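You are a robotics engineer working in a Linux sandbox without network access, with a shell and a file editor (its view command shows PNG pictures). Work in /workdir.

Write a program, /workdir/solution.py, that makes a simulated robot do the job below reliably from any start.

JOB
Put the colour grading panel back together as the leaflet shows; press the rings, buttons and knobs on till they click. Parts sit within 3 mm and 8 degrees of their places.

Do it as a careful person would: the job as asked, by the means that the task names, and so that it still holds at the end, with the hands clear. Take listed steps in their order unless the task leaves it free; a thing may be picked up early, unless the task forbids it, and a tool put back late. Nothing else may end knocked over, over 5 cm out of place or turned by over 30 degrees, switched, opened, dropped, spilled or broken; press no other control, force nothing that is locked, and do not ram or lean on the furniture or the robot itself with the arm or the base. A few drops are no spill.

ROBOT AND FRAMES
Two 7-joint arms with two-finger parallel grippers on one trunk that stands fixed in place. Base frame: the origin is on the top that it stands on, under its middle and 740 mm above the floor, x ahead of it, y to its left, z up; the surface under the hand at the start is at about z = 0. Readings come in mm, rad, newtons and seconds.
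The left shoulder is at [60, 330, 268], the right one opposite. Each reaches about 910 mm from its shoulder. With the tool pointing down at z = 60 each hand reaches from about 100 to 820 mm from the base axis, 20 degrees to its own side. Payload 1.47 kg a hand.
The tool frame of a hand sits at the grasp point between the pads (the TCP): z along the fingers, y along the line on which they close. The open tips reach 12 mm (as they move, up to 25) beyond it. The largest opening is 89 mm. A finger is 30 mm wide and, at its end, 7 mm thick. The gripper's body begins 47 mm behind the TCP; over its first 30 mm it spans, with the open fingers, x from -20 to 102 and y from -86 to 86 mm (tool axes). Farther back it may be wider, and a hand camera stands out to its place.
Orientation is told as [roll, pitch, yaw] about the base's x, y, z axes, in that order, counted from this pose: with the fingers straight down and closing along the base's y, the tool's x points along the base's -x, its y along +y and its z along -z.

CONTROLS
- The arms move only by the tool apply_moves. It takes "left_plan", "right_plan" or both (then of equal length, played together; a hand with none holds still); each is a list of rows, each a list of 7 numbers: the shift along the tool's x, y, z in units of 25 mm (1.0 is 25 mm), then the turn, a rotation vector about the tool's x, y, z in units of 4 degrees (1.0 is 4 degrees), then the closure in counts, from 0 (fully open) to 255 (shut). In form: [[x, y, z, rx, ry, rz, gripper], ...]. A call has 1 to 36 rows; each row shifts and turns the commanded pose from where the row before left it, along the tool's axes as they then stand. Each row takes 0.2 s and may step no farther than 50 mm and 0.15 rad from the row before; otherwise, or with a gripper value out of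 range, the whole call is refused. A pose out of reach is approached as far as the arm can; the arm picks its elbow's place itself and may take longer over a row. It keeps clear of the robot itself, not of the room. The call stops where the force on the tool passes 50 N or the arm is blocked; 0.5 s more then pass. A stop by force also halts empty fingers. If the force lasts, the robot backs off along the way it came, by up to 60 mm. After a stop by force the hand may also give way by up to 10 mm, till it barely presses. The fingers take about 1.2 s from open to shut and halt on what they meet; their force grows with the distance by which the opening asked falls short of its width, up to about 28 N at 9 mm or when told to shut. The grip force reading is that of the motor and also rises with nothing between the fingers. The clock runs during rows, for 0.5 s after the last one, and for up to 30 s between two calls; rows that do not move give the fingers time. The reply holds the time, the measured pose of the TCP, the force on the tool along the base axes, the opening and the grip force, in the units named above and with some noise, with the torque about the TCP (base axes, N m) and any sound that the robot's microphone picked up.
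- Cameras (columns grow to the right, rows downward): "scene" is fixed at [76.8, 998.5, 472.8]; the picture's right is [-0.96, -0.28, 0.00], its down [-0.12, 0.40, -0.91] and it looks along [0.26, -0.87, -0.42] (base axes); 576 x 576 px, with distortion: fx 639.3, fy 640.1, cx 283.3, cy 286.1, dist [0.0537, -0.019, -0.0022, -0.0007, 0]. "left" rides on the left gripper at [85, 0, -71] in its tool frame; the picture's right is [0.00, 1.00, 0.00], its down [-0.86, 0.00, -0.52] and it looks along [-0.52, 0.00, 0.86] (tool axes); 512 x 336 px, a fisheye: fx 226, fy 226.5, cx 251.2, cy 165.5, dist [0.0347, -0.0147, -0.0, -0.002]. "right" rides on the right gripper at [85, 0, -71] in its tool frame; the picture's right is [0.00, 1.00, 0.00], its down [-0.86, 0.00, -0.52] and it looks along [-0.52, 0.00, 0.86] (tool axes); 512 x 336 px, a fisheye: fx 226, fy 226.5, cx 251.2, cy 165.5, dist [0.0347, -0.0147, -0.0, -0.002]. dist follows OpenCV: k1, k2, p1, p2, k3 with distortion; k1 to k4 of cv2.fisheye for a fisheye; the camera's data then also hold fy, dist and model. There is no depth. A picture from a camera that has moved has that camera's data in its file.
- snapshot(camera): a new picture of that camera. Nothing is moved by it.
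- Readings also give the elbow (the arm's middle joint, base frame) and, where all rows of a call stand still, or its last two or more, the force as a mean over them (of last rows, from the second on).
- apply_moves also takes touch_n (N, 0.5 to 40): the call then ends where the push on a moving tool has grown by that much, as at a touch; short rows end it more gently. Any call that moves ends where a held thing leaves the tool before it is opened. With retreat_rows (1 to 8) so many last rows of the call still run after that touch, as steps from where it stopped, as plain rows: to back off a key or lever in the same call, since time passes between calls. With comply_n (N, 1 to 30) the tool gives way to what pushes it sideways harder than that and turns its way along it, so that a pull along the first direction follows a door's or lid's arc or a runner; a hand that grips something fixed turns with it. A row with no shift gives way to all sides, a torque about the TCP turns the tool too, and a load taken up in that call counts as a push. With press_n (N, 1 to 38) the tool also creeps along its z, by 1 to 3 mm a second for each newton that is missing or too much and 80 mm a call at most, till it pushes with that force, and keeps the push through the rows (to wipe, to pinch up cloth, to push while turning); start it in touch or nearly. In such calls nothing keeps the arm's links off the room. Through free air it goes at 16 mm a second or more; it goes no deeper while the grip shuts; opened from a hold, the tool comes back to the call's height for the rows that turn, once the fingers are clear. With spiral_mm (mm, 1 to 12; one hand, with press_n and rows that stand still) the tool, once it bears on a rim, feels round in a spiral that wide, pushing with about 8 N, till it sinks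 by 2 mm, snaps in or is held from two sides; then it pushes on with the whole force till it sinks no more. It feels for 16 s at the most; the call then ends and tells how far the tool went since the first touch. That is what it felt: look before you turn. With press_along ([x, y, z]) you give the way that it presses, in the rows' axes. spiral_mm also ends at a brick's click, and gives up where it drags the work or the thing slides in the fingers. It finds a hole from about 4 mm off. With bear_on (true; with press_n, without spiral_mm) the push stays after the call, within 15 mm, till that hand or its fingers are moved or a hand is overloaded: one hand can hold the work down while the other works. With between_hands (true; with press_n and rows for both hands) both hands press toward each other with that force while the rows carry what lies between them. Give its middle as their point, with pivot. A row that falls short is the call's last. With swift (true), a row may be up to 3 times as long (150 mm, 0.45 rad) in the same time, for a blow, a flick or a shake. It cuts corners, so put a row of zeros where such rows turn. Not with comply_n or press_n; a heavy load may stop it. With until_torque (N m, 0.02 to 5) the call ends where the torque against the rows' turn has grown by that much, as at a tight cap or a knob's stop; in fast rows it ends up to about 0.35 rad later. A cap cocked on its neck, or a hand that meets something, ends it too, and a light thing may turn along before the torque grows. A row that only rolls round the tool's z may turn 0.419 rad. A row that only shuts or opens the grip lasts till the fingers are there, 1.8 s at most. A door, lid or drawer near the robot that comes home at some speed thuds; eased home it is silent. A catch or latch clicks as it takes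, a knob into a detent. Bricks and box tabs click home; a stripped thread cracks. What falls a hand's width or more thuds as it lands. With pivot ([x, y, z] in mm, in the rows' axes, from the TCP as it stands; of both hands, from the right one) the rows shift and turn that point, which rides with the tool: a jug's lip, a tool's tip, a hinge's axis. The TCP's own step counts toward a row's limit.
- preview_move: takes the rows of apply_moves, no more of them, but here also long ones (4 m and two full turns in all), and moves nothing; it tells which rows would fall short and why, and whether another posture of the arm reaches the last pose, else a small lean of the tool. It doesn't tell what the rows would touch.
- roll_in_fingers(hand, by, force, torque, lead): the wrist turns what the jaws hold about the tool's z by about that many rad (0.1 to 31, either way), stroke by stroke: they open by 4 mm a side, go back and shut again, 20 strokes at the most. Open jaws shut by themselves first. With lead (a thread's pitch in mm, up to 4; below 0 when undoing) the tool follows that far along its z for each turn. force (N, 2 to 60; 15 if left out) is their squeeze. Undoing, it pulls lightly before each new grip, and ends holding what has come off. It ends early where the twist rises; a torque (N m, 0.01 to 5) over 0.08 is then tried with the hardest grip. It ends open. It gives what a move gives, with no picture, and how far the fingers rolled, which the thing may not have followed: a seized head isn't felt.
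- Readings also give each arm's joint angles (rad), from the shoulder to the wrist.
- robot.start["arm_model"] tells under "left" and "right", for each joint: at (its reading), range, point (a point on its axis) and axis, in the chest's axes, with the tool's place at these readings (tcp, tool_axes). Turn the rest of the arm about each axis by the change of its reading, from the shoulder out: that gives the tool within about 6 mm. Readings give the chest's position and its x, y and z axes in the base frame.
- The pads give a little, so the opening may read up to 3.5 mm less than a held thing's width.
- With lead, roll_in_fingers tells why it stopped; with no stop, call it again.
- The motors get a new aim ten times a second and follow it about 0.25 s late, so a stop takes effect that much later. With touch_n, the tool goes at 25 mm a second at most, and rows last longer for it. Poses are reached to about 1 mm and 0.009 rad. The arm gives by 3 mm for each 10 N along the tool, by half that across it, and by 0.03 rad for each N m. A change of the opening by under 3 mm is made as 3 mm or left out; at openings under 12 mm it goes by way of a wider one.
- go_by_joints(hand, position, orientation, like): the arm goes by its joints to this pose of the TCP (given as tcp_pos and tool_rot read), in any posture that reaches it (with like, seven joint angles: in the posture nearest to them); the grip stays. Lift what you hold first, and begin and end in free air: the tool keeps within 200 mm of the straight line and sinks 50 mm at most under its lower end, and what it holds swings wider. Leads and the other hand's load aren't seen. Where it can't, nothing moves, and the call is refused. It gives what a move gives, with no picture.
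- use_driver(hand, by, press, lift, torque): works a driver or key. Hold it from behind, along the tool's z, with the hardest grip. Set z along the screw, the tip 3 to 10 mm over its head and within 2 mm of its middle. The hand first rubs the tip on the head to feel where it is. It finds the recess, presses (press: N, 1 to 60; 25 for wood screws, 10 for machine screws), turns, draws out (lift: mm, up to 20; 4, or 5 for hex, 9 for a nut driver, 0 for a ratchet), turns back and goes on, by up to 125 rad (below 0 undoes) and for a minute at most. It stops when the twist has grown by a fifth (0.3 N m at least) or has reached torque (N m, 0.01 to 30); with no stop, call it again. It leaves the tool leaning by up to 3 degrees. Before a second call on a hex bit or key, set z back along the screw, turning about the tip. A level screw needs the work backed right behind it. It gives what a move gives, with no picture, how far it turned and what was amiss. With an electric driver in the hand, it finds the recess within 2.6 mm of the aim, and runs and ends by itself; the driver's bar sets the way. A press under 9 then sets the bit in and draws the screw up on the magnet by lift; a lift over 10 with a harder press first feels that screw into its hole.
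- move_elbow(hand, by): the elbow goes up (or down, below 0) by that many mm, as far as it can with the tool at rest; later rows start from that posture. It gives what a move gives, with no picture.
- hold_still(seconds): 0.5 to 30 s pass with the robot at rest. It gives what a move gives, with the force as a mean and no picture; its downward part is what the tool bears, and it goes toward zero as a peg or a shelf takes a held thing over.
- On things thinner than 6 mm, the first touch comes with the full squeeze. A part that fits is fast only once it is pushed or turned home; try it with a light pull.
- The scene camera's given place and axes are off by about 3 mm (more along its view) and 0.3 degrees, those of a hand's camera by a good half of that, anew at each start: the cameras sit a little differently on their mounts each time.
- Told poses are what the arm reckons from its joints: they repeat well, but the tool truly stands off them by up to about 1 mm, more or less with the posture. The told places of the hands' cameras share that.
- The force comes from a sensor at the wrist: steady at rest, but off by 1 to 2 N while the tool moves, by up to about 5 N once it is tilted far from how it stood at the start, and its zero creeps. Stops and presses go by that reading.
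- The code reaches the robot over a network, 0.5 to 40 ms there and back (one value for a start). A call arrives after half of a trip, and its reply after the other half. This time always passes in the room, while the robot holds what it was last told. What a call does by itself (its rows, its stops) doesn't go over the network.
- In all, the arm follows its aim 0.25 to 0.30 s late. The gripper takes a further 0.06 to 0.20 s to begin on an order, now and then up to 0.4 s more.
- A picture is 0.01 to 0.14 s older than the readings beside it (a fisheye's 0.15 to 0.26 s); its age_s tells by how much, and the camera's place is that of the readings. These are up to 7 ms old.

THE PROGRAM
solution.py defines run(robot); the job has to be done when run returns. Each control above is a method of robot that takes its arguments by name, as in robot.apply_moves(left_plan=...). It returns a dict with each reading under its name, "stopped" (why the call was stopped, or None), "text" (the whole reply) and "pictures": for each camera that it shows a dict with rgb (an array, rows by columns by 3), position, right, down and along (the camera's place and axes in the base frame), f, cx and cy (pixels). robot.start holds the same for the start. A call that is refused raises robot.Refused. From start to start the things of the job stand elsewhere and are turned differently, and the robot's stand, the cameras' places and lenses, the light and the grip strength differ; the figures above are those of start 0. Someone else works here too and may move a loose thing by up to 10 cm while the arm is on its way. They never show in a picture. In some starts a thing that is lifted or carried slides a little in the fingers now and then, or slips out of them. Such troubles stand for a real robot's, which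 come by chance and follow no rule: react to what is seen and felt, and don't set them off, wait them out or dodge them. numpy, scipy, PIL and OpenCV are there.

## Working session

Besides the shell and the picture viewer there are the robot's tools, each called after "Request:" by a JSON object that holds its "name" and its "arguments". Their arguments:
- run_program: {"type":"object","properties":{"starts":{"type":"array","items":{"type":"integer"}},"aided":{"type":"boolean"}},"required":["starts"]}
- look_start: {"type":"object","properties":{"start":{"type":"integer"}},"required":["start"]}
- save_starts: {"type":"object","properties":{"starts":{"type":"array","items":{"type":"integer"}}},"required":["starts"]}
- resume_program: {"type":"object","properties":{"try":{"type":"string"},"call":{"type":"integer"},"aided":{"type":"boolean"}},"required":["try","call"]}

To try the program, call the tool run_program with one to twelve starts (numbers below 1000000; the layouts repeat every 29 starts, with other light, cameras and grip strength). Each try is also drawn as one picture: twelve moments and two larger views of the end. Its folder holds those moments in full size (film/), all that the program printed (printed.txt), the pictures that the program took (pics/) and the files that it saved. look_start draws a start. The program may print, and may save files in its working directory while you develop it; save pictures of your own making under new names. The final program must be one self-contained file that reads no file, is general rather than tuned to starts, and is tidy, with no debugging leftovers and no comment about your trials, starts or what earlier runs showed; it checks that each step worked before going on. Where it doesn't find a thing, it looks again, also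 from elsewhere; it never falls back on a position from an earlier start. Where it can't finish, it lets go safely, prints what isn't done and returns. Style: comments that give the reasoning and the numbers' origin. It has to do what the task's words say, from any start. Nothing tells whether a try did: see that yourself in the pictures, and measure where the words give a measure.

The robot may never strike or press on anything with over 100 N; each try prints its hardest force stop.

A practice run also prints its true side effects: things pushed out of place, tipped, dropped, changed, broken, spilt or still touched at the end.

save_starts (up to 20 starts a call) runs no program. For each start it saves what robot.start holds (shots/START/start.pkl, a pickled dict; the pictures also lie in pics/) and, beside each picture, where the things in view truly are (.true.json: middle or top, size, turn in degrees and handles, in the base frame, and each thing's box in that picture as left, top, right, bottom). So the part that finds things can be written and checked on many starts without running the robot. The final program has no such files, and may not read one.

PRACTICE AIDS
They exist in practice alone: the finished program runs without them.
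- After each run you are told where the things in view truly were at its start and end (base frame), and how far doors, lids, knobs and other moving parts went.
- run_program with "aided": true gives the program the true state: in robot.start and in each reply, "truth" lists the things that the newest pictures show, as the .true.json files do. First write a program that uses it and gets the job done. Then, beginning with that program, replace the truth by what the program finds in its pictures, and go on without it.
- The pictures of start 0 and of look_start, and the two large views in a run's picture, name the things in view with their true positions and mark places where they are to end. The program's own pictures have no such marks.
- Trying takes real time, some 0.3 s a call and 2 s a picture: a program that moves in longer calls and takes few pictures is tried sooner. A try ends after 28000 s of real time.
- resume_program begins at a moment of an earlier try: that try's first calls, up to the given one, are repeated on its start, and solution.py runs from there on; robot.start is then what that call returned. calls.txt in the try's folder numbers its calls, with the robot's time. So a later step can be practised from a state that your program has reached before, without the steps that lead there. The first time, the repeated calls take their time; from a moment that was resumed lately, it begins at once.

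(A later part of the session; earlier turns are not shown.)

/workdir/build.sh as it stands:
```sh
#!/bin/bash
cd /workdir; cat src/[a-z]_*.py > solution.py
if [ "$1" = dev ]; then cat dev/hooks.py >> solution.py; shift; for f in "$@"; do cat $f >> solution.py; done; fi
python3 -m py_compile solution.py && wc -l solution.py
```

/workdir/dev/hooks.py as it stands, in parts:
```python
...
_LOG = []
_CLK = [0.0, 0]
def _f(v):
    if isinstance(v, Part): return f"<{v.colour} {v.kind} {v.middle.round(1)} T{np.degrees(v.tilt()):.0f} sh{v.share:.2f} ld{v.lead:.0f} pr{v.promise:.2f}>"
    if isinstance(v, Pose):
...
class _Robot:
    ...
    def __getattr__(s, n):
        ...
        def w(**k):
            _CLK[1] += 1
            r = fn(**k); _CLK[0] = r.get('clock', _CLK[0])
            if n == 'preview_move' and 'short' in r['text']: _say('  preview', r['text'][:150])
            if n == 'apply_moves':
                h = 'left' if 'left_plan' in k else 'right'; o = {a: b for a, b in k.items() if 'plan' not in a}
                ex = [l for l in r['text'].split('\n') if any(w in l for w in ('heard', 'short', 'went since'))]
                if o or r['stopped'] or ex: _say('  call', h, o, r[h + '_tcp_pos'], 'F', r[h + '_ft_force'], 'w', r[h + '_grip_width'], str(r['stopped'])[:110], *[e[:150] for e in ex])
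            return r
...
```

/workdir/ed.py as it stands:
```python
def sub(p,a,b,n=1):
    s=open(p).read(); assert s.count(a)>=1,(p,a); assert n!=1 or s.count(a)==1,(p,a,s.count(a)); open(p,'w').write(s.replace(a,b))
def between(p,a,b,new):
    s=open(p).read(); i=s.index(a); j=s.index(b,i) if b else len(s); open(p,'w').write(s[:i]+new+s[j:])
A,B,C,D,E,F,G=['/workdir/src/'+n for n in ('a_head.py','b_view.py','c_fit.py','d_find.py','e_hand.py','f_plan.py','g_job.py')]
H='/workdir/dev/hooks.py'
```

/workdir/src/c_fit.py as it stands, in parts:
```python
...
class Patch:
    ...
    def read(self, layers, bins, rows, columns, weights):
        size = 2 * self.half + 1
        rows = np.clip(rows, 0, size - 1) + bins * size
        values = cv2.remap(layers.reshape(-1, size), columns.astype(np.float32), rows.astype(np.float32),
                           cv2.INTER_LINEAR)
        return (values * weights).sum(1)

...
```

```bash
cd /workdir && sed -n 1,330p src/g_job.py
```

```text
# ---------------------------------------------------------------- the job
SHAPES = {"ball": "ball", "ring": "ring", "button": "small", "knob": "small"}
# Where the TCP stands for the survey, 200 mm up with the camera ahead of it: each view takes in
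# about 300 by 400 mm well, and they overlap.
SURVEY = {"left": [(235, 480), (455, 480), (455, 240), (235, 240)],
          "right": [(235, -240), (235, -480), (455, -480), (455, -240), (455, 0), (235, 0)]}


class Job:
    def __init__(self, robot):
        self.robot = robot
        self.left, self.right = self.hands = Hand(robot, "left"), Hand(robot, "right")
        self.seats = [Seat(kind, colour, uv) for kind in KIT for colour, uv in zip(KIT[kind], SEATS[kind])]
        self.room = None
        self.blanks = []       # spots that turned out to be no part

    # ------------------------------------------------------------ getting about
    def other(self, hand):
        return self.left if hand is self.right else self.right

    def park(self, hand):
        """Out to its own side and up, where it is in nobody's way."""
        if hand.parked:
            return
        pose = Pose(np.array([260.0, 520.0 * hand.side, 260.0]), DOWN)
        pose.axes = attitude(hand.outward(pose))
        raised = hand.aim.shifted(UP * max(200 - hand.aim.point[2], 0))
        hand.want_opening(OPEN)
        hand.move([raised] + hand.sweep(raised, pose), exact=False)
        if norm(hand.pose.point - pose.point) > 20 or max(np.abs(hand.joints[2:5:2])) > 0.3:
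            hand.unwind(pose)
        hand.parked = True

    def go(self, hand, options, opening=None, stages=lambda pose: [pose]):
        """Moves to the first of the options that the arm can reach, and returns it. stages(option)
        gives the pose to go to now, and those that have to be in reach after it."""
        self.park(self.other(hand))
        if hand.wound_up():
            self.park(hand)
        opening = (lambda option: hand.opening) if opening is None else opening
        barred = []
        for option in options:
            goal, *later = stages(option)
            if any(norm(goal.point - pose.point) < 20 and np.trace(goal.axes.T @ pose.axes) > 2.99 for pose in barred):
                continue
            route = self.room.route(hand, goal, opening(option))
            if route and hand.can_follow(route + later):
                hand.want_opening(opening(option))
                hand.move(route)
                return option
            barred.append(goal)
            if len(barred) == 50:
                break
        raise NoWay(hand)

    def view_of(self, hand, target, offset=np.zeros(3), height=95.0):
        self.go(hand, viewpoints(hand, self.room, target, offset, height), lambda pose: OPEN)
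        return hand.look()

    # ------------------------------------------------------------ the survey
    def sweep_table(self, hand, places, height=200.0):
        self.park(self.other(hand))
        hand.want_opening(OPEN)
        views = []
        for place in places:
            raised = hand.aim.shifted(UP * max(height - hand.aim.point[2], 0))
            hand.move([raised] + hand.sweep(raised, Pose(at_height(place, height), attitude(np.pi))), exact=False)
            views.append(hand.look())
        return views

    def calibrate(self, hand, survey):
        """Fits the hand's camera mount to the panel's labels, seen with the hand turned both ways."""
        middle, views = self.room.panel.place((0, 0)), []
        for twist in (1.2, -1.2):
            poses = [Pose(at_height(middle - axes[:, 0] * 40, 130.0), axes) for axes in
                     (attitude(hand.outward(Pose(middle, DOWN)) + twist * share) for share in (1, 0.6, 0.2))]
            self.go(hand, poses)
            views.append(hand.look())
        panel, agreed = settle_panel(self.room.panel, views + survey, (4, 2), camera=hand.camera)
        if agreed < 8:
            raise Trouble("the panel's labels don't agree with its place")
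        self.room.panel = panel

    def read_plan(self):
        """Takes the colour of each seat from the leaflet's picture "from above"."""
        leaflet = self.room.leaflet
        for hand in (self.right, self.left):
            with contextlib.suppress(Trouble):
                views = [self.view_of(hand, leaflet.place(leaflet.PLAN + (aside, 0)), -level(leaflet.yaw) * 90, 150.0)
                         for aside in (45, -45)]
                if plan := read_leaflet(views, find_leaflet(views, self.room.mat) or leaflet):
                    for seat, colour in zip(self.seats, itertools.chain(*plan.values())):
                        seat.colour = colour
                    return
        print("The leaflet's colours can't be made out; going by the kit's usual order.")

    def survey(self):
        views = {hand: [] for hand in self.hands}
        for height in (200.0, 260.0):
            for hand in self.hands:
                views[hand] += self.sweep_table(hand, SURVEY[hand.name], height)
                hand.camera.balance(views[hand])
            every = views[self.left] + views[self.right]
            mat, panel = find_mat(every), find_panel(every)
            leaflet = mat and find_leaflet(every, mat)
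            if leaflet and panel:
                break
        else:
            raise Trouble("the mat, the panel or the leaflet is not to be found")
        self.room = Room(mat, panel, leaflet, self.seats)
        self.calibrate(self.right, views[self.right])
        self.read_plan()
        self.calibrate(self.left, views[self.left])
        self.room.mat = fit_mat_edges(mat, every, 8)
        self.note_parts(every)
        # A ball may lie on its stand; a stand without its ball shows as a round spot that is no part.
        self.room.stands = [part.middle for part in self.room.loose if part.kind == "ball" and
                            self.room.mat.outside(part.middle) < -20] + find_stands(every, self.room)

    def note_parts(self, views, on_panel=False):
        """Replaces what is known of the loose parts by what these views show, where they show it well."""
        room = self.room
        spots = round_spots(views, room, False)
        if on_panel:
            # Round a ball, a ring shows by its brightness better than by its outline.
            spots += [(0.5, "ring", seat.part(room.panel).middle) for seat in room.empty_seats("ring", "silver")
                      if self.shows(seat, views)] + round_spots(views, room, True)
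        found = find_parts(spots, views, room)
        if on_panel and sum(part.kind == "ring" for part in found) < len(room.empty_seats("ring", "silver")):
            found = find_parts(spots + spots_by_panel(room.panel), views, room)
        sunk = self.balls_in_wells(views) if on_panel else []
        found = sunk + [part for part in found if not any(overlap(part, ball) for ball in sunk) and (
            part.promise > 0.6 or all(norm((part.middle - blank)[:2]) > 10 for blank in self.blanks))]
        kept = [old for old in room.loose
                if not any(view.steepness(old.middle) > 0.85 for view in best_views(views, old.middle, 1))
                and not any(overlap(old, part) and part.promise > min(old.promise, 0.6) for part in found)]
        room.loose = kept + [part for part in found if not any(overlap(old, part) for old in kept)]

    def balls_in_wells(self, views):
        """Balls that have fallen into a well. Their outline is hidden there, so their colour has to
        tell; white, which is told by brightness alone, is tried last."""
        wells = sorted((s for s in self.seats if s.kind == "ball" and not s.filled), key=lambda s: s.colour not in HUES)
        balls = []
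        for well in wells:
            shown = (seat for seat in (Seat("ball", s.colour, well.uv) for s in wells) if self.shows(seat, views))
            if seat := next(shown, None):
                balls.append(seat.part(self.room.panel))
                balls[-1].promise = 1.5
        return balls

    # ------------------------------------------------------------ finding a part again
    def look_over(self, point):
        hand = min(self.hands, key=lambda hand: hand.radius(point))
        with contextlib.suppress(Trouble):
            self.note_parts([self.view_of(hand, at_height(point, MAT_TOP), height=150.0)], on_panel=True)

    def accounted_for(self, seat):
        """Whether a clear enough loose part is known for every empty seat like this one."""
        known = sum((part.kind, part.colour) == (seat.kind, seat.colour) and part.promise > 0.47 for part in self.room.loose)
        return known >= len(self.room.empty_seats(seat.kind, seat.colour))

    def hunt(self, seat, place):
        """Looks for a part where it went missing, then all round: it may be 100 mm off, or have rolled."""
        for offset in [np.zeros(3)] + [level(a) * 110 for a in np.arange(4) * np.pi / 2]:
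            self.look_over(place + offset)
            if self.accounted_for(seat):
                return

    def searches(self, seat):
        """Ever wider searches of the whole table; yields after each."""
        hands = self.hands if SIZE[seat.kind][0] > 20 else self.hands[::-1]
        for hand in hands:
            self.note_parts(self.sweep_table(hand, SURVEY[hand.name]), on_panel=True)
            yield True
        self.blanks.clear()
        for hand, x, y in itertools.product(hands, (130, 330, 530, -10), (90, 270, 450, 630)):
            self.look_over(np.array([x, y * hand.side, 0.0]))
            yield True

    def candidates(self, seat):
        """The loose things that may be this seat's part, the likeliest first."""
        def rating(part):
            if (part.kind, part.colour) == (seat.kind, seat.colour):
                # One that has dropped onto the panel is in the way of the others.
                in_the_way = part.promise > 0.6 and self.room.panel.outside(part.middle) < 0
                return part.promise + 0.3 * part.examined + in_the_way
            pale = part.colour in ("white", "silver")
            alike = (seat.kind, seat.colour) in kinds_for(SHAPES[part.kind], "pale" if pale else part.colour)
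            return 0.5 * min(part.promise, 0.7) - 0.3 * part.share if alike and not part.examined else -1

        return sorted((part for part in self.room.loose if rating(part) > 0), key=rating, reverse=True)

    # ------------------------------------------------------------ picking
    def replace(self, old, new):
        self.room.loose = [part for part in self.room.loose if part is not old and not (new and overlap(part, new))]
        if new:
            new.promise, new.examined = max(old.promise, 0.45 + new.share), True
            self.room.loose.append(new)
        return new

    def give_up_on(self, part):
        self.blanks.append(part.middle)
        self.replace(part, None)

    def side_offset(self, hand, part, count):
        """From where to take the next look at a part: at a lying one along its axis, first from the
        end that the mat's rim leaves free; at others from changing sides."""
        toward = at_height(unit(part.axes[:2, 2]), 0.0) if 0.2 < part.tilt() < 2.9 else level(count * 2.1)
        toward = toward * (-1) ** (count - 1)
        if abs(part.axes[2, 2]) >= 0.6:
            return toward * 70

        def openness(way):
            free = self.room.height(part.middle + 20 * way) < part.middle[2] - 4
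            return (free * min(abs(self.room.mat.outside(part.middle + 20 * way)), 9)
                    + min(hand.radius(part.middle + 130 * way), 300) / 50)

        return max((toward, -toward), key=openness) * 130 * (-1) ** (count - 1)

    def examine(self, hand, part):
        """Looks at a part from close by until its kind and pose are clear. None if it isn't there."""
        room, views, fit, offset = self.room, [], None, np.zeros(3)
        for count in range(1, 5):
            guess = fit if fit and fit.share > 0.1 else part
            views.append(self.view_of(hand, guess.middle, offset))
            fit = identify(SHAPES[part.kind], guess.middle, 9 if count > 1 else 12, views, room)
            if fit is None or fit.share < least_share(fit, room) - 0.08 * (count == 1):
                fit = None
                break
            # One view will do for a part that stands clearly upright on the mat or the table.
            plain = fit.share > 0.2 and fit.tilt() < 0.02 and fit.lead > 5 and room.panel.outside(fit.middle) > 0
            if turn_top_out(fit) and (plain or count > 2 or (count == 2 and fit.share > 0.1)):
                break
            offset = self.side_offset(hand, fit, count)
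        if fit is None or any(overlap(fit, seated) for seated in room.seated() if seated.kind == fit.kind):
            self.give_up_on(part)
            if part.promise > 0.55:
                raise Missing(part, part.middle, "is no longer where it was")
            return None
        self.replace(part, fit)
        # What was only seen from afar beside it may be nothing, and must then not bar a grasp.
        for other in room.loose:
            near = best_views(views, other.middle, 2)
            if near and not other.examined and norm(other.middle - fit.middle) < 60:
                again = identify(SHAPES[other.kind], other.middle, 6, near, room)
                other.doubtful = again is None or again.share < least_share(again, room) or overlap(again, fit)
        return fit

    def reaches(self, hand, seat):
        return 215 < hand.radius(self.room.panel.place(seat.uv)) < 680

    def hand_for(self, part, seat, shunned):
        """The hand that takes a part: if it can, one that also reaches the seat. shunned is the hand
        that last found no way."""
        def cost(hand):
            reach = hand.radius(part.middle)
            awkward = (reach > 640 or self.other(hand).radius(part.middle) < 230
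                       or (part.middle[0] < 150 and part.middle[1] * hand.side < 0))
            return (reach + 60 * hand.parked + 1000 * (not self.reaches(hand, seat)) + 2000 * awkward
                    + 4000 * (hand is shunned) + 8000 * (reach > 730))

        return min(self.hands, key=cost)

    def pick(self, hand, part, seat, failed):
        """Takes the examined part and lifts it. Returns the grasp."""
        def choices():
            return grasps(hand, self.room, part, self.reaches(hand, seat), failed)

        for _ in range(3):
            grasp = self.go(hand, choices(), lambda g: g.opening, lambda g: [g.pose.back(HOVER), g.pose])
            # From here the part is seen closest, and a last time before the fingers come down on it.
            view = hand.look()
            now = fit_part(part.kind, part.colour, part.middle, 6, [view], self.room)
            # In the gripper's shadow a pale part hardly shows; an empty spot gives less than -0.1.
            if now.share < min(part.share - 0.3, -0.08):
                self.replace(part, None)
                raise Missing(part, part.middle, "is no longer where it was")
            # One view tells only what is across its line of sight.
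            joint = fit_part(part.kind, part.colour, part.middle, 4, [view] + part.views, self.room)
            if norm(np.cross(now.middle - joint.middle, unit(view.eye - part.middle))) > 2.5 and now.share > 0.15:
                self.replace(part, now)
                raise Trouble(f"the {part.colour} {part.kind} has moved")
            now = joint
            turn_top_out(now)
            same = not differ(part.kind, (part.middle, part.axes), (now.middle, now.axes))
            shift, part = now.middle - part.middle, self.replace(part, now)
            if same:
                break
        else:
            raise Trouble(f"the {part.colour} {part.kind} looks different each time")
        goal = grasp.pose.shifted(shift)
        failed.append(grasp)
        if norm(shift) > 1:
            hand.move([goal.back(HOVER - 10)])
        short = hand.feel(goal) * norm(hand.pose.point - goal.point)
        if short > 6:
            raise Trouble("the fingers met something on the way down")
        if short > 1.5:
            # The pads are beside the part all the same, and can take it to a better place.
            hand.move([hand.aim.back(0.5)], exact=False)
        hand.set_opening(0)
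        if hand.opening < 4:
            self.give_up_on(part)
            raise Missing(part, part.middle, "wasn't between the fingers")
        if not 2 * SIZE[part.kind][1] - 3 < hand.opening < grasp.width + 3:
            raise Trouble(f"the fingers closed to {hand.opening:.1f} mm, not on the {part.kind}")
        grasp.direct &= short < 1.5 and hand.opening > grasp.width - 3
        failed.pop()
        # The fingers centre the part and square it up.
        held = hand.aim.holds(part)
        held.middle[1] = 0.0
        if held.kind != "ball":
            square = np.abs(held.axes[1]).argmax() if held.kind == "button" or abs(held.axes[1, 2]) > 0.7 else None
            borne = unit(held.axes[1] * [1, 1, 0]) if square is None else np.eye(3)[square] * np.sign(held.axes[1, square])
            held.axes = turn(swing(held.axes @ borne, np.array([0, 1.0, 0]))) @ held.axes
        hand.held = held
        self.room.loose.remove(part)
        lifted = hand.aim.back(8).shifted(UP * 12)
        if self.room.panel.outside(part.middle) > 0:
            hand.move([lifted], exact=False)
        elif hand.feel(lifted, 6, 2):
            self.room.loose.append(self.let_go(hand))
            raise Trouble(f"the {part.colour} {part.kind} is fast on the panel")
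        return grasp

    def pick_from_well(self, hand, ball):
        """The collar keeps the tips 10 mm above a sunk ball's middle, where it is 39 mm wide and
        slopes by 27 degrees: the rubber pads still hold it there."""
        well = Seat("ball", ball.colour, self.room.panel.local(ball.middle))
        pose = self.go(hand, seatings(hand, self.room, well), lambda pose: 54, lambda pose: [pose.shifted(UP * 50), pose])
```

```bash
cd /workdir && sed -n 330,600p src/g_job.py; cat dev/br.py dev/slip.py; cat lg.sh
```

```text
        pose = self.go(hand, seatings(hand, self.room, well), lambda pose: 54, lambda pose: [pose.shifted(UP * 50), pose])
        self.sight_panel(hand, hand.look())
        ball = well.part(self.room.panel)
        hand.feel(Pose(at_height(ball.middle, POSTS["ring"][1] + 1.5 + tip_reach(39)), pose.axes))
        hand.set_opening(0)
        if hand.opening < 30:
            raise Missing(ball, ball.middle, "wasn't between the fingers")
        hand.held = hand.aim.holds(ball)
        hand.move([hand.aim.shifted(UP * 35)], exact=False)

    def let_go(self, hand, gap=12):
        """Opens the fingers a little and lifts them clear. Returns the part as it was held."""
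        part, hand.held = hand.pose.carries(hand.held), None
        hand.set_opening(hand.opening + gap)
        hand.move([hand.aim.shifted(UP * 28)], exact=False)
        return part

    def set_down(self, hand, seat):
        """Sets the held part down on a free spot of the mat, upright if it can, to take it anew."""
        taker = hand if self.reaches(hand, seat) else self.other(hand)
        spots = free_spots(hand, self.room, taker, self.room.panel.place(seat.uv))
        pose = self.go(hand, spots, stages=lambda pose: [pose.shifted(UP * 20), pose])
        hand.feel(pose.shifted(-UP * 0.5), 3.5, 1.5)
        part = self.let_go(hand, 14)
        part.middle[2], part.promise = MAT_TOP + SIZE[part.kind][1], 1.5
        self.room.loose.append(part)

    # ------------------------------------------------------------ seating
    def sight_panel(self, hand, view):
        """Corrects the panel's place by the labels in this view, which also takes out the error
        that the arm has in this posture. False if they don't fit."""
        cover = self.room.seated() + ([hand.pose.carries(hand.held)] if hand.held else [])
        for slacks in ((2.5, 1.5), (10, 2)):
            panel, agreed = settle_panel(self.room.panel, [view], slacks, cover)
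            if agreed >= 2:
                self.room.panel = panel
                return True
        return False

    def find_panel_again(self, hand):
        """From straight above its middle, and if it has been moved far, from all round."""
        middle = self.room.panel.place((0, 20))
        if self.sight_panel(hand, self.view_of(hand, middle, height=120.0)):
            return
        places = [(x, np.clip(middle[1] + y, *sorted((-150 * hand.side, 480 * hand.side))))
                  for x, y in ((270, -100), (440, -100), (440, 100), (270, 100))]
        panel = find_panel(self.sweep_table(hand, places, 170.0))
        if not panel:
            raise Trouble("the panel is not to be found")
        self.room.panel = panel

    def insert(self, hand, seat):
        """Carries the held part to its seat and puts it on. False if it has to be taken anew."""
        kind = seat.kind
        # How far above home the part is when it can first touch; for a ball, when the tips are
        # 1.5 mm over the collar.
        first_touch = (POSTS["ring"][1] + 1.5 + GRIP_DEPTH[kind] if kind == "ball"
                       else POSTS[kind][1] + SIZE[kind][1]) - SEATED[kind]
        for last_try in (False, True):
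            pose = self.go(hand, seatings(hand, self.room, seat),
                           stages=lambda pose: [pose.shifted(UP * (first_touch + 18)), pose])
            view = hand.look()
            if self.sight_panel(hand, view) or last_try:
                break
            self.find_panel_again(hand)
        if has_slid(hand.held, view):
            return False
        axes = pose.axes
        if kind == "button":
            yaw = yaw_and_lean(axes)[0]
            axes = attitude(yaw + wrap(4 * (self.room.panel.yaw - yaw)) / 4)
        home = Pose(seat.part(self.room.panel).middle - axes @ hand.held.middle, axes)

        def above():
            return hand.pose.point[2] - home.point[2]

        hand.move([home.shifted(UP * (first_touch + 16))])
        hand.clicked = False
        if hand.feel(home.shifted(UP * (first_touch if kind == "ball" else -3)), 5, 1.5) and above() > first_touch + 5:
            raise Missing(seat, home.point, "meets something on its seat")
        if not hand.clicked and (kind in ("button", "knob") or (kind == "ring" and above() > 3)):
            # A ring slides in the fingers before it clicks, so it is only worked onto its collar.
            hand.work_in(12 if kind == "ring" else 20)
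            if not hand.clicked and above() > first_touch / 2 + 0.7:
                hand.move([hand.aim.shifted(UP * 25)], exact=False)
                return False
        place = hand.pose.carries(hand.held).middle
        self.let_go(hand)
        seat.clicked = kind != "ball" and (hand.clicked or self.press_home(hand, seat, place))
        seat.filled = self.shows(seat, [hand.look()]) if kind == "ball" else seat.clicked
        if not seat.filled:
            raise Missing(seat, place, "isn't home")
        return True

    def press_home(self, hand, seat, place):
        """Presses on the top of a part that is on its seat but hasn't clicked: on a ring with a
        finger on each side of the ball, else with the fingers shut."""
        opening = 41 if seat.kind == "ring" else 0
        axes = attitude(yaw_and_lean(hand.aim.axes)[0])
        top = Pose(at_height(place, SEATED[seat.kind] + 1.5 + SIZE[seat.kind][1] + tip_reach(opening)), axes)
        hand.move([top.shifted(UP * 16)])
        hand.set_opening(opening)
        hand.clicked = False
        for newtons in (25, 33):
            if not hand.clicked:
                hand.move([top.shifted(UP * 3)])
                hand.press(newtons)
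                hand.move([hand.aim.shifted(UP * 15)], exact=False)
        return hand.clicked

    def shows(self, seat, views):
        """Whether the views show this seat's colour where its part's top should be. White and
        silver have to be clearly brighter than the panel round them."""
        part = seat.part(self.room.panel)
        top = part.middle + UP * SIZE[seat.kind][1] * (0.8 if seat.kind == "ball" else 1)
        radii = {"ball": (4, 9), "ring": (23, 25)}.get(seat.kind, (6, 7))
        for view in best_views(views, top, 2):
            colours = samples_round(top, radii, [view])
            panel = samples_round(self.room.panel.place(np.array(seat.uv) * 0.8), (25, 35), [view])
            if len(colours) < 24 or not len(panel):
                continue
            if seat.colour in HUES:
                if colour_at(top, radii, [view], [seat.colour]) == seat.colour:
                    return True
            elif np.percentile(colours, 35) > 1.35 * np.percentile(panel, 30):
                return True
        return False

    def put_aside(self, hand):
        """The last resort for a held part: straight down onto whatever is below the parked hand."""
        self.park(hand)
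        height = self.room.height(hand.aim.point)
        hand.move([Pose(at_height(hand.aim.point, height + 75), hand.aim.axes)], exact=False)
        hand.feel(Pose(at_height(hand.aim.point, height + 15), hand.aim.axes), 4, 2)
        part = self.let_go(hand, 14)
        part.promise = 1.5
        self.room.loose.append(part)

    def recover(self, hand, seat):
        """After a mishap: gets the hand clear, with nothing in it, and into its usual posture."""
        with contextlib.suppress(Trouble):
            if hand.pose.point[2] < 110:
                hand.set_opening(hand.opening + 12 if hand.opening > 4 else 0)
                hand.move([hand.aim.back(25)], exact=False)
        for step in (lambda: self.set_down(hand, seat), lambda: self.park(hand), lambda: self.set_down(hand, seat),
                     lambda: self.put_aside(hand)):
            with contextlib.suppress(Trouble, self.robot.Refused):
                if hand.held:
                    step()
        with contextlib.suppress(Trouble, self.robot.Refused):
            self.park(hand)

    def attempt(self, seat, part, failed, shunned):
        """One try with this loose part; it may end with the part set down for a better grasp."""
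        hand = self.hand_for(part, seat, shunned)
        if part.kind == "ball" and part.middle[2] == SEATED["ball"]:
            self.replace(part, None)
            if norm(part.middle - seat.part(self.room.panel).middle) < 20:
                seat.filled = True
                return
            self.pick_from_well(hand, part)
            if not (self.reaches(hand, seat) and self.insert(hand, seat)):
                self.set_down(hand, seat)
            return
        part = self.examine(hand, part)
        if not part or (part.kind, part.colour) != (seat.kind, seat.colour):
            return
        for other in self.room.empty_seats(seat.kind, seat.colour):
            if norm(part.middle - other.part(self.room.panel).middle) < 4 and part.tilt() < 0.15:
                # It is on a seat already, and may only need the press.
                self.go(hand, seatings(hand, self.room, other), stages=lambda pose: [pose.shifted(UP * 40), pose])
                other.filled = other.clicked = self.press_home(hand, other, part.middle) or other.clicked
                if other.filled:
                    self.replace(part, None)
                    return
        if not (self.pick(hand, part, seat, failed).direct and self.insert(hand, seat)):
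            self.set_down(hand, seat)

    def fill(self, seat):
        """Gets this seat's part onto it, whatever it takes on the way."""
        failed, searches, shunned, troubles = [], self.searches(seat), None, 0
        for _ in range(40):
            try:
                while not self.candidates(seat):
                    if not next(searches, False):
                        return
                self.attempt(seat, self.candidates(seat)[0], failed, shunned)
                shunned = None
            except (Trouble, self.robot.Refused) as trouble:
                print(f"{seat.colour} {seat.kind}: {trouble}")
                troubles += 1
                if isinstance(trouble, NoWay):
                    shunned = trouble.hand
                for hand in self.hands:
                    if not hand.parked:
                        self.recover(hand, seat)
                if any(hand.held for hand in self.hands):
                    raise
                if isinstance(trouble, Missing):
                    self.hunt(seat, trouble.place)
            if seat.filled or troubles > 8:
                return

    def inspect(self):
        """Looks over the panel; a seat that doesn't show its part from straight above counts as empty again."""
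        def view(point):
            hand = min(self.hands, key=lambda hand: hand.radius(point) + 200 * hand.parked)
            view = self.view_of(hand, point, height=130.0)
            self.sight_panel(hand, view)
            return view

        views = [view(self.room.panel.place((u, 10))) for u in (-85, 85)]
        for seat in self.seats:
            locked_in = seat.kind == "ball" and all(s.filled for s in self.seats if s.uv == seat.uv)
            if seat.filled and not locked_in and not self.shows(seat, views):
                seat.filled = self.shows(seat, [view(self.room.panel.place(seat.uv))])

    def assemble(self):
        self.survey()
        for step, kind in enumerate(KIT):
            # A second round takes up what has failed or come off before the next step begins.
            for _ in range(2):
                for seat in self.to_do(list(KIT)[:step + 1]):
                    self.fill(seat)
                with contextlib.suppress(Trouble):
                    self.inspect()
                if not any(self.to_do([kind])):
                    break

    def to_do(self, kinds):
        """Yields the empty seats of these kinds. Each kind begins at the end far from where its parts lie,
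        so that nothing is carried over a part. A ring would lock its ball out, so it waits for it."""
        for kind in kinds:
            source = np.mean([part.middle for part in self.room.loose if part.kind == kind] or [np.zeros(3)], 0)
            for seat in sorted(self.seats, key=lambda seat: -norm(self.room.panel.place(seat.uv) - source)):
                waits = any(s.kind == "ball" and s.uv == seat.uv and not s.filled for s in self.seats if s is not seat)
                if seat.kind == kind and not seat.filled and not waits:
                    yield seat


def run(robot):
    job = Job(robot)
    try:
        job.assemble()
    except (Trouble, robot.Refused) as trouble:
        print("Stopped:", trouble)
    for hand in job.hands:
        with contextlib.suppress(Trouble, robot.Refused):
            job.park(hand)
    missing = [f"{seat.colour} {seat.kind}" for seat in job.seats if not seat.filled]
    print("Not done: " + ", ".join(missing) if missing else "The panel is put together.")
SLIP_KINDS = DO_KINDS = ('ball', 'ring')
# injected slips: every part of these kinds is let go once, somewhere on its way
import random as _rnd
_SLIP = dict(kinds=SLIP_KINDS, done=set())
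_ins0 = Job.insert
def _ins(self, hand, seat):
    key = (seat.kind, seat.uv)
    if seat.kind in _SLIP['kinds'] and key not in _SLIP['done']:
        _SLIP['done'].add(key); _SLIP['armed'] = True
    return _ins0(self, hand, seat)
Job.insert = _ins
_mv0 = Hand.move
def _mv(self, poses, exact=True):
    if self.held and _SLIP.pop('armed', None):
        stride = 15 if self.held.kind == 'ball' else 28
        rows = self.rows(poses, stride)
        k = _rnd.randint(2, max(len(rows) - 3, 2)) if _rnd.random() < .7 else min(_rnd.randint(4, 9), len(rows) - 3)
        for first in range(0, max(k - 20, 0), 20): self.play(rows[first:first + 20]); done = first + 20
        done = 0 if k <= 20 else done
        c = int((89.3 - self.opening - 14) / 0.352)
        self.play(rows[done:k] + [r[:6] + [c] for r in rows[k:k + 5]])
        _say('INJECT', self.held.colour, self.held.kind, k, len(rows), self.pose.point)
        self.play(self.still(7))
        return
    return _mv0(self, poses, exact)
Hand.move = _mv
_td0 = Job.to_do
def _td(self, kinds): return _td0(self, [k for k in kinds if k in DO_KINDS])
Job.to_do = _td
#!/bin/bash
# lg.sh run_dir from to : compact log
awk -v a=${2:-0} -v b=${3:-99999} '{ if (match($0,/^\[ *[0-9.]+/)) t=substr($0,2,RLENGTH-1)+0; if (t>=a && t<=b) print }' $(ls runs/$1/log.txt 2>/dev/null || echo runs/$1/printed.txt) | grep -v "] go " | grep -v "'touch_n': 4.5.*None$" | sed -e 's/stopped in row [0-9]* ([a-z]* hand): //; s/; the commanded pose.*went since the first touch:/ went/; s/the force on the tool changed by as much as was asked.*heard/TOUCH heard/; s/the force on the tool changed by as much.*/TOUCH/; s/it sank and bears again, or is held from two sides/SANK/; s/ sh0.00 ld0 pr0.00//g; s/([0-9.]*s)$//; s/  */ /g' | cut -c1-${W:-230}
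```

```bash
cd /workdir && python3 - <<'E'
exec(open('ed.py').read())
sub(H,"            _CLK[1] += 1\n","            _CLK[1] += 1\n            if _CLK[0] > _LIMIT[0]: raise RuntimeError('DEV clock limit')\n")
sub(H,"_CLK = [0.0, 0]\n","_CLK = [0.0, 0]\n_LIMIT = [1350]\n")
E
./build.sh dev && du -sh runs && df -h /workdir | tail -1 && cat src/c_fit.py
```

```text
2312 solution.py
4.6G	runs
/dev/vda        252G  6.0G   76G   8% /
# ---------------------------------------------------------------- fitting a part to pictures
# A white button on the grey table differs from it by its edges alone, so all parts are found by
# laying their edges over the pictures, in every pose in which they can rest.
BINS = 12       # directions of an edge, 15 degrees each
NEUTRAL = 0.3   # an edge weaker than this counts against a pose


def polygon_edges(points, face, pieces, printed):
    """Rows of (point, tangent, the normals of the two faces that meet there, length) round a
    level outline that runs anticlockwise."""
    rows = []
    for a, b in zip(points, np.roll(points, -1, 0)):
        wall = face if printed else unit(np.cross(b - a, UP))
        for t in (np.arange(pieces) + 0.5) / pieces:
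            rows.append(np.r_[a + (b - a) * t, unit(b - a), face, wall, norm(b - a) / pieces])
    return rows


def regular(sides, half_width, z, phase=0.0):
    """The corners of a regular polygon whose sides lie half_width from its middle."""
    angles = phase + (2 * np.arange(sides) + 1) * np.pi / sides
    return np.array([level(a) * half_width / np.cos(np.pi / sides) + UP * z for a in angles])


def model_edges(kind, colour):
    wide, high = SIZE[kind]
    sides, pieces = {"button": (4, 5), "knob": (20, 1), "ring": (32, 1)}[kind]
    rows = [row for s in (1, -1) for row in polygon_edges(regular(sides, wide, s * high), s * UP, pieces, False)]
    if kind == "ring":
        rows += polygon_edges(regular(24, RING_BORE, high), UP, 1, True)
        rows += polygon_edges(regular(24, POSTS["ring"][0], -high), -UP, 1, True)
    elif kind == "knob":
        rows += polygon_edges(regular(8, 3.2, -high), -UP, 1, True)
    else:
        for a in np.arange(4) * np.pi / 2:
            rows += [np.r_[(level(a) + level(a + np.pi / 2)) * wide + UP * z, UP, level(a), level(a + np.pi / 2), 4]
                     for z in (-4, 0, 4)]
        rows += polygon_edges(regular(4, 4.3, -high), -UP, 2, True)
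        # The printed signs: a square, a diamond, a dot and a cross.
        cross = np.vstack([np.array([[5, -1.3, high], [5, 1.3, high], [1.3, 1.3, high]]) @ turn(UP * a).T
                           for a in np.arange(4) * np.pi / 2])
        sign = {"white": regular(4, 3.6, high), "yellow": regular(4, 3.2, high, np.pi / 4),
                "red": regular(8, 4.4, high), "green": cross}[colour]
        rows += polygon_edges(sign, UP, max(8 // len(sign), 1), True)
    return np.array(rows)


def visible_edges(kind, edges, middles, axes, eye):
    """For many poses at once: points on the part's edges, their tangents and their weights
    (the length that each stands for, 0 where it is hidden)."""
    wide, high = SIZE[kind]
    sight = unit(eye - middles)
    if kind == "ball":
        across = unit(np.cross(sight, [1.0, 0, 0]))[:, None]
        other = np.cross(sight[:, None], across)
        angles = (np.arange(32) * np.pi / 16)[:, None]
        # The outline of a near ball is a smaller circle, in front of its middle.
        near = (wide / norm(eye - middles))[:, None, None]
        spokes = np.cos(angles) * across + np.sin(angles) * other
        points = middles[:, None] + wide * (np.sqrt(1 - near ** 2) * spokes + near * sight[:, None])
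        return points, np.cross(sight[:, None], spokes), np.full(points.shape[:2], wide * np.pi / 16)
    points, tangents, first, second = (edges[:, i:i + 3] @ axes.transpose(0, 2, 1) for i in (0, 3, 6, 9))
    points = points + middles[:, None]
    rays = unit(eye - points)
    facing = np.maximum((first * rays).sum(-1), (second * rays).sum(-1))
    weights = edges[:, 12] * np.clip(facing / 0.25, 0, 1)
    if kind != "button":
        axis = axes[:, None, :, 2]
        side = unit(np.cross(axis, sight[:, None])) * wide
        line = middles[:, None] + axis * np.linspace(-0.8, 0.8, 5)[:, None] * high
        points = np.concatenate([points, line + side, line - side], 1)
        tangents = np.concatenate([tangents, np.repeat(axis, 10, 1)], 1)
        weights = np.concatenate([weights, np.full((len(axes), 10), 0.4 * high)], 1)
    return points, tangents, weights


def edge_strengths(colours, seen, pixel):
    """How clearly an edge of each direction shows (0 to 1) in a patch in which a pixel of the
    picture covers this many cells. The cameras blur colour more than brightness, so each is
    taken at its own scale."""
    grey = colours @ np.float32([0.3, 0.59, 0.11])
    light = cv2.GaussianBlur(grey, (0, 0), 4 * pixel)[..., None] + 20
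    angles = np.arange(BINS, dtype=np.float32)[:, None, None] * np.pi / BINS
    c, s = np.cos(angles), np.sin(angles)
    missing = 1.0
    for channels, fine, wide, least in ((grey, 0.65, 3.5, 0.006), (colours[..., ::2] - grey[..., None], 0.8, 6.0, 0.014)):
        smooth = cv2.GaussianBlur(channels, (0, 0), fine * pixel)
        down, right = (np.atleast_3d(cv2.Sobel(smooth, cv2.CV_32F, dx, 1 - dx)) * np.float32(pixel / 8) / light
                       for dx in (0, 1))
        dd, rr, dr = (down * down).sum(-1), (right * right).sum(-1), (down * right).sum(-1)
        grain = np.sqrt(np.median((dd + rr)[seen])) if seen.any() else 1.0
        slopes = np.sqrt(np.maximum(dd * c * c + rr * s * s + 2 * dr * c * s, 0))
        # Shadows fall off slowly and edges quickly: what stands above the local mean is edge.
        broad = cv2.GaussianBlur(np.sqrt(dd + rr), (0, 0), wide * pixel)
        crest = cv2.dilate(np.sqrt(dd + rr), np.ones((2 * int(1.5 * fine * pixel + 0.5) + 1,) * 2, np.uint8))
        slopes = np.maximum(slopes - 0.6 * np.roll(slopes, BINS // 2, 0), 0)
        clear = np.maximum(crest - 0.7 * broad, 0) ** 2
        missing = missing * (1 - clear / (clear + max(2.2 * grain, least) ** 2) * (slopes / (crest + 1e-9)) ** 2)
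    return (1 - missing).astype(np.float32)


class Patch:
    """The edges that one view shows on a plane through a part. frame holds the plane's axes."""
    STEP = 0.5

    def __init__(self, view, origin, frame, radius, cover=()):
        self.origin, self.frame, self.eye = origin, frame, view.eye
        self.half = int(radius / self.STEP)
        points = grid(origin - (frame[:, 0] + frame[:, 1]) * self.half * self.STEP,
                      frame[:, 0] * self.STEP, frame[:, 1] * self.STEP, *[2 * self.half + 1] * 2)
        mask = view.clear.copy()
        for outline in cover:
            view.paint_out(mask, outline)
        colours, seen = view.sample(points, mask)
        distance = norm(self.eye - origin)
        slant = abs(unit(self.eye - origin) @ frame[:, 2])
        pixel = distance / view.focal[0] / np.sqrt(slant)
        strengths = edge_strengths(colours, seen, pixel / self.STEP)
        # The mat's rim runs straight through the whole patch; an edge along it tells nothing.
        lines = np.maximum(np.median(strengths, 1, keepdims=True), np.median(strengths, 2, keepdims=True))
        trust = cv2.erode(seen.astype(np.uint8), np.ones((5, 5), np.uint8)) * np.clip(1.3 - 3 * lines, 0, 1)
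        self.trust = (trust * slant / max(pixel, 0.7)).astype(np.float32)
        self.gain = (strengths - NEUTRAL) * self.trust

    def cells(self, kind, edges, middles, axes):
        """Where the edges of these poses fall: direction bin, row, column, and their weights."""
        points, tangents, weights = visible_edges(kind, edges, middles, axes, self.eye)
        eye = (self.eye - self.origin) @ self.frame
        rays, tangents = (points - self.eye) @ self.frame, tangents @ self.frame
        spots = (eye[:2] - rays[..., :2] * (eye[2] / rays[..., 2:])) / self.STEP + self.half
        flat = tangents[..., :2] - rays[..., :2] * (tangents[..., 2:] / rays[..., 2:])
        bins = np.rint(np.arctan2(-flat[..., 0], flat[..., 1]) * BINS / np.pi).astype(int) % BINS
        return bins, spots[..., 0], spots[..., 1], weights * np.minimum(norm(flat), 1)

    def read(self, layers, bins, rows, columns, weights):
        size = 2 * self.half + 1
        rows = np.clip(rows, 0, size - 1) + bins * size
        values = cv2.remap(layers.reshape(-1, size), columns.astype(np.float32), rows.astype(np.float32),
                           cv2.INTER_LINEAR)
        return (values * weights).sum(1)

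    def soften(self, mm):
        """The gains, spread so that an edge this far off still scores."""
        reach = np.ones((2 * int(mm / self.STEP) + 1,) * 2, np.uint8)
        return np.array([cv2.GaussianBlur(cv2.dilate(layer, reach), (0, 0), mm / self.STEP) for layer in self.gain])


def attitudes(kind, leaning):
    """The ways a part may stand, about 15 degrees apart: on its faces, and if leaning, all others."""
    if kind == "ball":
        return np.eye(3)[None]
    tilts = np.arange(0, 181, 15) if leaning else np.array([0, 90, 180])
    found = []
    # Nearly on its rim, a ring looks too much like a piece of the panel's or the mat's edge.
    for tilt in np.radians(tilts[np.abs(tilts - 90) > 15] if kind == "ring" and leaning else tilts):
        count = max(1, round(24 * np.sin(tilt)))
        square = kind == "button" and (leaning or count == 1)
        for toward, spin in itertools.product(np.arange(count) * 2 * np.pi / count, range(6 if square else 1)):
            found.append(turn(UP * toward) @ turn([0, tilt, 0]) @ turn(UP * spin * np.pi / 12))
    return np.array(found)


def unsteadiness(kind, axes):
    """The angle by which these poses are off resting on a face (or on a knob's side)."""
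    up = np.abs(axes[:, 2, :])
    if kind == "ball":
        return np.zeros(len(axes))
    nearest = up.max(1) if kind == "button" else np.maximum(up[:, 2], norm(up[:, :2]))
    return np.arccos(np.minimum(nearest, 1))


def climb(judge, middles, axes, spreads, rng):
    """Improves each pose by rounds of small random changes; spreads holds (mm, rad) per round."""
    count, tries = len(middles), 60
    for mm, rad in spreads:
        steps = rng.normal(size=(count, tries, 6)) * np.repeat([mm, rad], 3)
        steps[:, 0] = 0
        turns = Rotation.from_rotvec(steps[..., 3:].reshape(-1, 3)).as_matrix().reshape(count, tries, 3, 3)
        scores = judge((middles[:, None] + steps[..., :3]).reshape(-1, 3),
                       (turns @ axes[:, None]).reshape(-1, 3, 3)).reshape(count, tries)
        best = np.take_along_axis(steps, np.argsort(-scores)[:, :6, None], 1).mean(1)
        middles, axes = middles + best[:, :3], Rotation.from_rotvec(best[:, 3:]).as_matrix() @ axes
    return middles, axes


def refine(kind, edges, patches, middles, axes, prior):
    """Climbs from rough poses to the best near each. Returns middles, axes, scores, and the
    share of the greatest possible score that each reaches."""
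    rng = np.random.default_rng(0)

    def scores(layers, m, a):
        return sum(p.read(layer, *p.cells(kind, edges, m, a)) for p, layer in zip(patches, layers))

    sharp = [p.gain for p in patches]
    for layers, spreads in (([p.soften(0.6) for p in patches], [(1.0, 0.09)] * 3 + [(0.6, 0.06)] * 2),
                            (sharp, [(0.45, 0.045)] * 3 + [(0.25, 0.025)] * 3 + [(0.12, 0.012)] * 2)):
        middles, axes = climb(lambda m, a: scores(layers, m, a) + prior(m, a), middles, axes, spreads, rng)
    total = scores(sharp, middles, axes) + prior(middles, axes)
    return middles, axes, total, total / (scores([p.trust for p in patches], middles, axes) + 20)


def differ(kind, first, second):
    """Whether two poses are quite different ones, as far as a grip is concerned."""
    if norm(first[0] - second[0]) > 4:
        return True
    if kind == "ball":
        return False
    cosines = first[1].T @ second[1]
    return cosines[2, 2] < np.cos(0.3) or (kind == "button" and np.abs(cosines[0, :2]).max() < np.cos(0.25))


def fit_part(kind, colour, guess, slack, views, ground):
    """The pose in which a part within slack of guess fits the views best.
    ground is the Ground that it rests on."""
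    wide, high = SIZE[kind]
    edges = None if kind == "ball" else model_edges(kind, colour)
    frame = ground.mat.axes()
    floors = ground.levels_near(guess, slack + wide + 3)
    origin = at_height(guess, np.mean(floors) + high)
    cover = ground.cover(floors[0] == PANEL_TOP)
    patches = [Patch(view, origin, frame, slack + 1.6 * wide + 14, cover) for view in views]
    may_lean = len(floors) > 1 or ground.panel.outside(guess) < slack + wide

    # All attitudes at all places on a 1.5 mm grid. A shift of the part shifts its outline alike.
    all_axes = attitudes(kind, may_lean)
    cells = int(slack / 1.5)
    shifts = (np.moveaxis(np.indices((2 * cells + 1,) * 2), 0, -1) - cells) * 1.5 @ frame[:, :2].T
    windows = [sliding_window_view(np.pad(p.soften(0.8), ((0, 0), (3 * cells,) * 2, (3 * cells,) * 2)),
                                   (6 * cells + 1,) * 2, (1, 2))[..., ::3, ::3] for p in patches]
    rough = []
    for floor in floors:
        axes = all_axes if floor == floors[0] else all_axes[unsteadiness(kind, all_axes) < 0.01]
        middles = at_height(np.tile(guess[:2], (len(axes), 1)), floor + reach_along(kind, axes, UP))
        score = np.zeros((len(axes), *shifts.shape[:2]), np.float32)
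        for patch, window in zip(patches, windows):
            bins, rows, columns, weights = patch.cells(kind, edges, middles, axes)
            rows, columns = (np.clip(np.rint(i).astype(int), 0, 2 * patch.half) for i in (rows, columns))
            for k in range(bins.shape[1]):
                score += window[bins[:, k], rows[:, k], columns[:, k]] * weights[:, k, None, None].astype(np.float32)
        score = score.reshape(len(axes), -1)
        middles = middles + shifts.reshape(-1, 3)[score.argmax(1)]
        rough += zip(score.max(1) + 0.3 * ground.likelihood(kind, middles, axes, len(views)), middles, axes)

    starts = []
    for _, *pose in sorted(rough, key=lambda r: -r[0])[:150]:
        if len(starts) < (1 if kind == "ball" else 8) and all(differ(kind, pose, other) for other in starts):
            starts.append(pose)
    middles, axes, totals, shares = refine(kind, edges, patches, *map(np.array, zip(*starts)),
                                           lambda m, a: ground.likelihood(kind, m, a, len(views)))
    best = totals.argmax()
    rivals = [totals[i] for i in range(len(totals)) if differ(kind, (middles[best], axes[best]), (middles[i], axes[i]))]
    return ground.settle(Part(kind, colour, middles[best], np.eye(3) if kind == "ball" else axes[best], totals[best],
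                              shares[best], totals[best] - max(rivals, default=0.0), list(views)))


class Ground:
    """What parts rest on or against: table, mat, panel and leaflet."""

    def __init__(self, mat, panel, leaflet):
        self.mat, self.panel, self.leaflet = mat, panel, leaflet

    def height(self, points):
        return np.where(self.panel.outside(points) < 0, PANEL_TOP, np.where(self.mat.outside(points) < 0, MAT_TOP, 0.0))

    def levels_near(self, point, radius):
        """The heights, rising, of the surfaces on which something within radius may rest."""
        if self.panel.outside(point) < 0:
            return [PANEL_TOP]
        outside = self.mat.outside(point)
        return [0.0] * bool(outside > -radius) + [MAT_TOP] * bool(outside < radius)

    def cover(self, on_panel):
        """The outlines of what can hide a part or be taken for one: the leaflet and, for parts
        beside it, the panel."""
        tiles = [corners([u, v, MAT_TOP - PANEL_TOP], [u + PANEL_HALF[0] / 2, v + PANEL_HALF[1], 0])
                 for u in np.arange(-2, 2) * PANEL_HALF[0] / 2 for v in (-PANEL_HALF[1], 0) if not on_panel]
        return self.leaflet.outlines() + [self.panel.place(tile[:, :2], tile[:, 2]) for tile in tiles]

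    def resting(self, kind, middles, axes):
        """For each pose: the height above its support, and its angle off standing flat (0 where
        it may lean), under whichever way of resting suits it best."""
        low = middles[:, 2] - reach_along(kind, axes, UP)
        rim, wall, tilt = self.mat.outside(middles), self.panel.outside(middles), unsteadiness(kind, axes)
        # Nothing stays on the mat with its middle much beyond the rim, and a ball on the table
        # comes no nearer to it than 18 mm.
        gap = low - np.where(wall < 0, PANEL_TOP, np.where(rim < (12 if kind == "ball" else 4), MAT_TOP, 0.0))
        if kind == "ball":
            return gap, tilt, np.zeros(len(gap), bool)
        # Leaning on the mat's rim, a part has its foot on the table; leaning on the panel's side,
        # on the mat. On the panel it may be propped up by a stem.
        reach = SIZE[kind][0] + 7
        propped_gap = np.select([wall < 0, wall < reach], [np.minimum(gap, 0) + np.maximum(gap - 10, 0), gap], low)
        may_lean = ((rim > -1) & (rim < reach)) | (wall < reach)
        leans = may_lean & ((propped_gap / 0.8) ** 2 + 3 < (gap / 0.8) ** 2 + (tilt / 0.035) ** 2)
        return np.where(leans, propped_gap, gap), np.where(leans, 0, tilt), leans

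    def likelihood(self, kind, middles, axes, weight):
        """0 for poses that rest flat, below 0 for those that lean, hover or sink in."""
        gap, tilt, leans = self.resting(kind, middles, axes)
        return -0.6 * weight * (np.minimum((gap / 0.8) ** 2, 25) + np.minimum((tilt / 0.035) ** 2, 25) + 3 * leans)

    def settle(self, part):
        """Sets a fitted part exactly on its support. Pictures tell its distance least well, so it
        slides along the steepest line of sight."""
        gap, tilt, leans = (value[0] for value in self.resting(part.kind, part.middle[None], part.axes[None]))
        if not leans and 0 < tilt < 0.12:
            up = part.axes[2]
            if part.kind == "button" or abs(up[2]) > 0.7:
                face = np.eye(3)[np.abs(up).argmax()] * np.sign(up)
            else:
                face = unit(up * [1, 1, 0])
            part.axes = turn(swing(part.axes @ face, UP)) @ part.axes
            gap = self.resting(part.kind, part.middle[None], part.axes[None])[0][0]
        if abs(gap) < 5 or part.kind == "ball":
            sight = unit(max(part.views, key=lambda v: v.sharpness(part.middle)).eye - part.middle)
            part.middle = part.middle - sight * gap / sight[2]
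        return part
```

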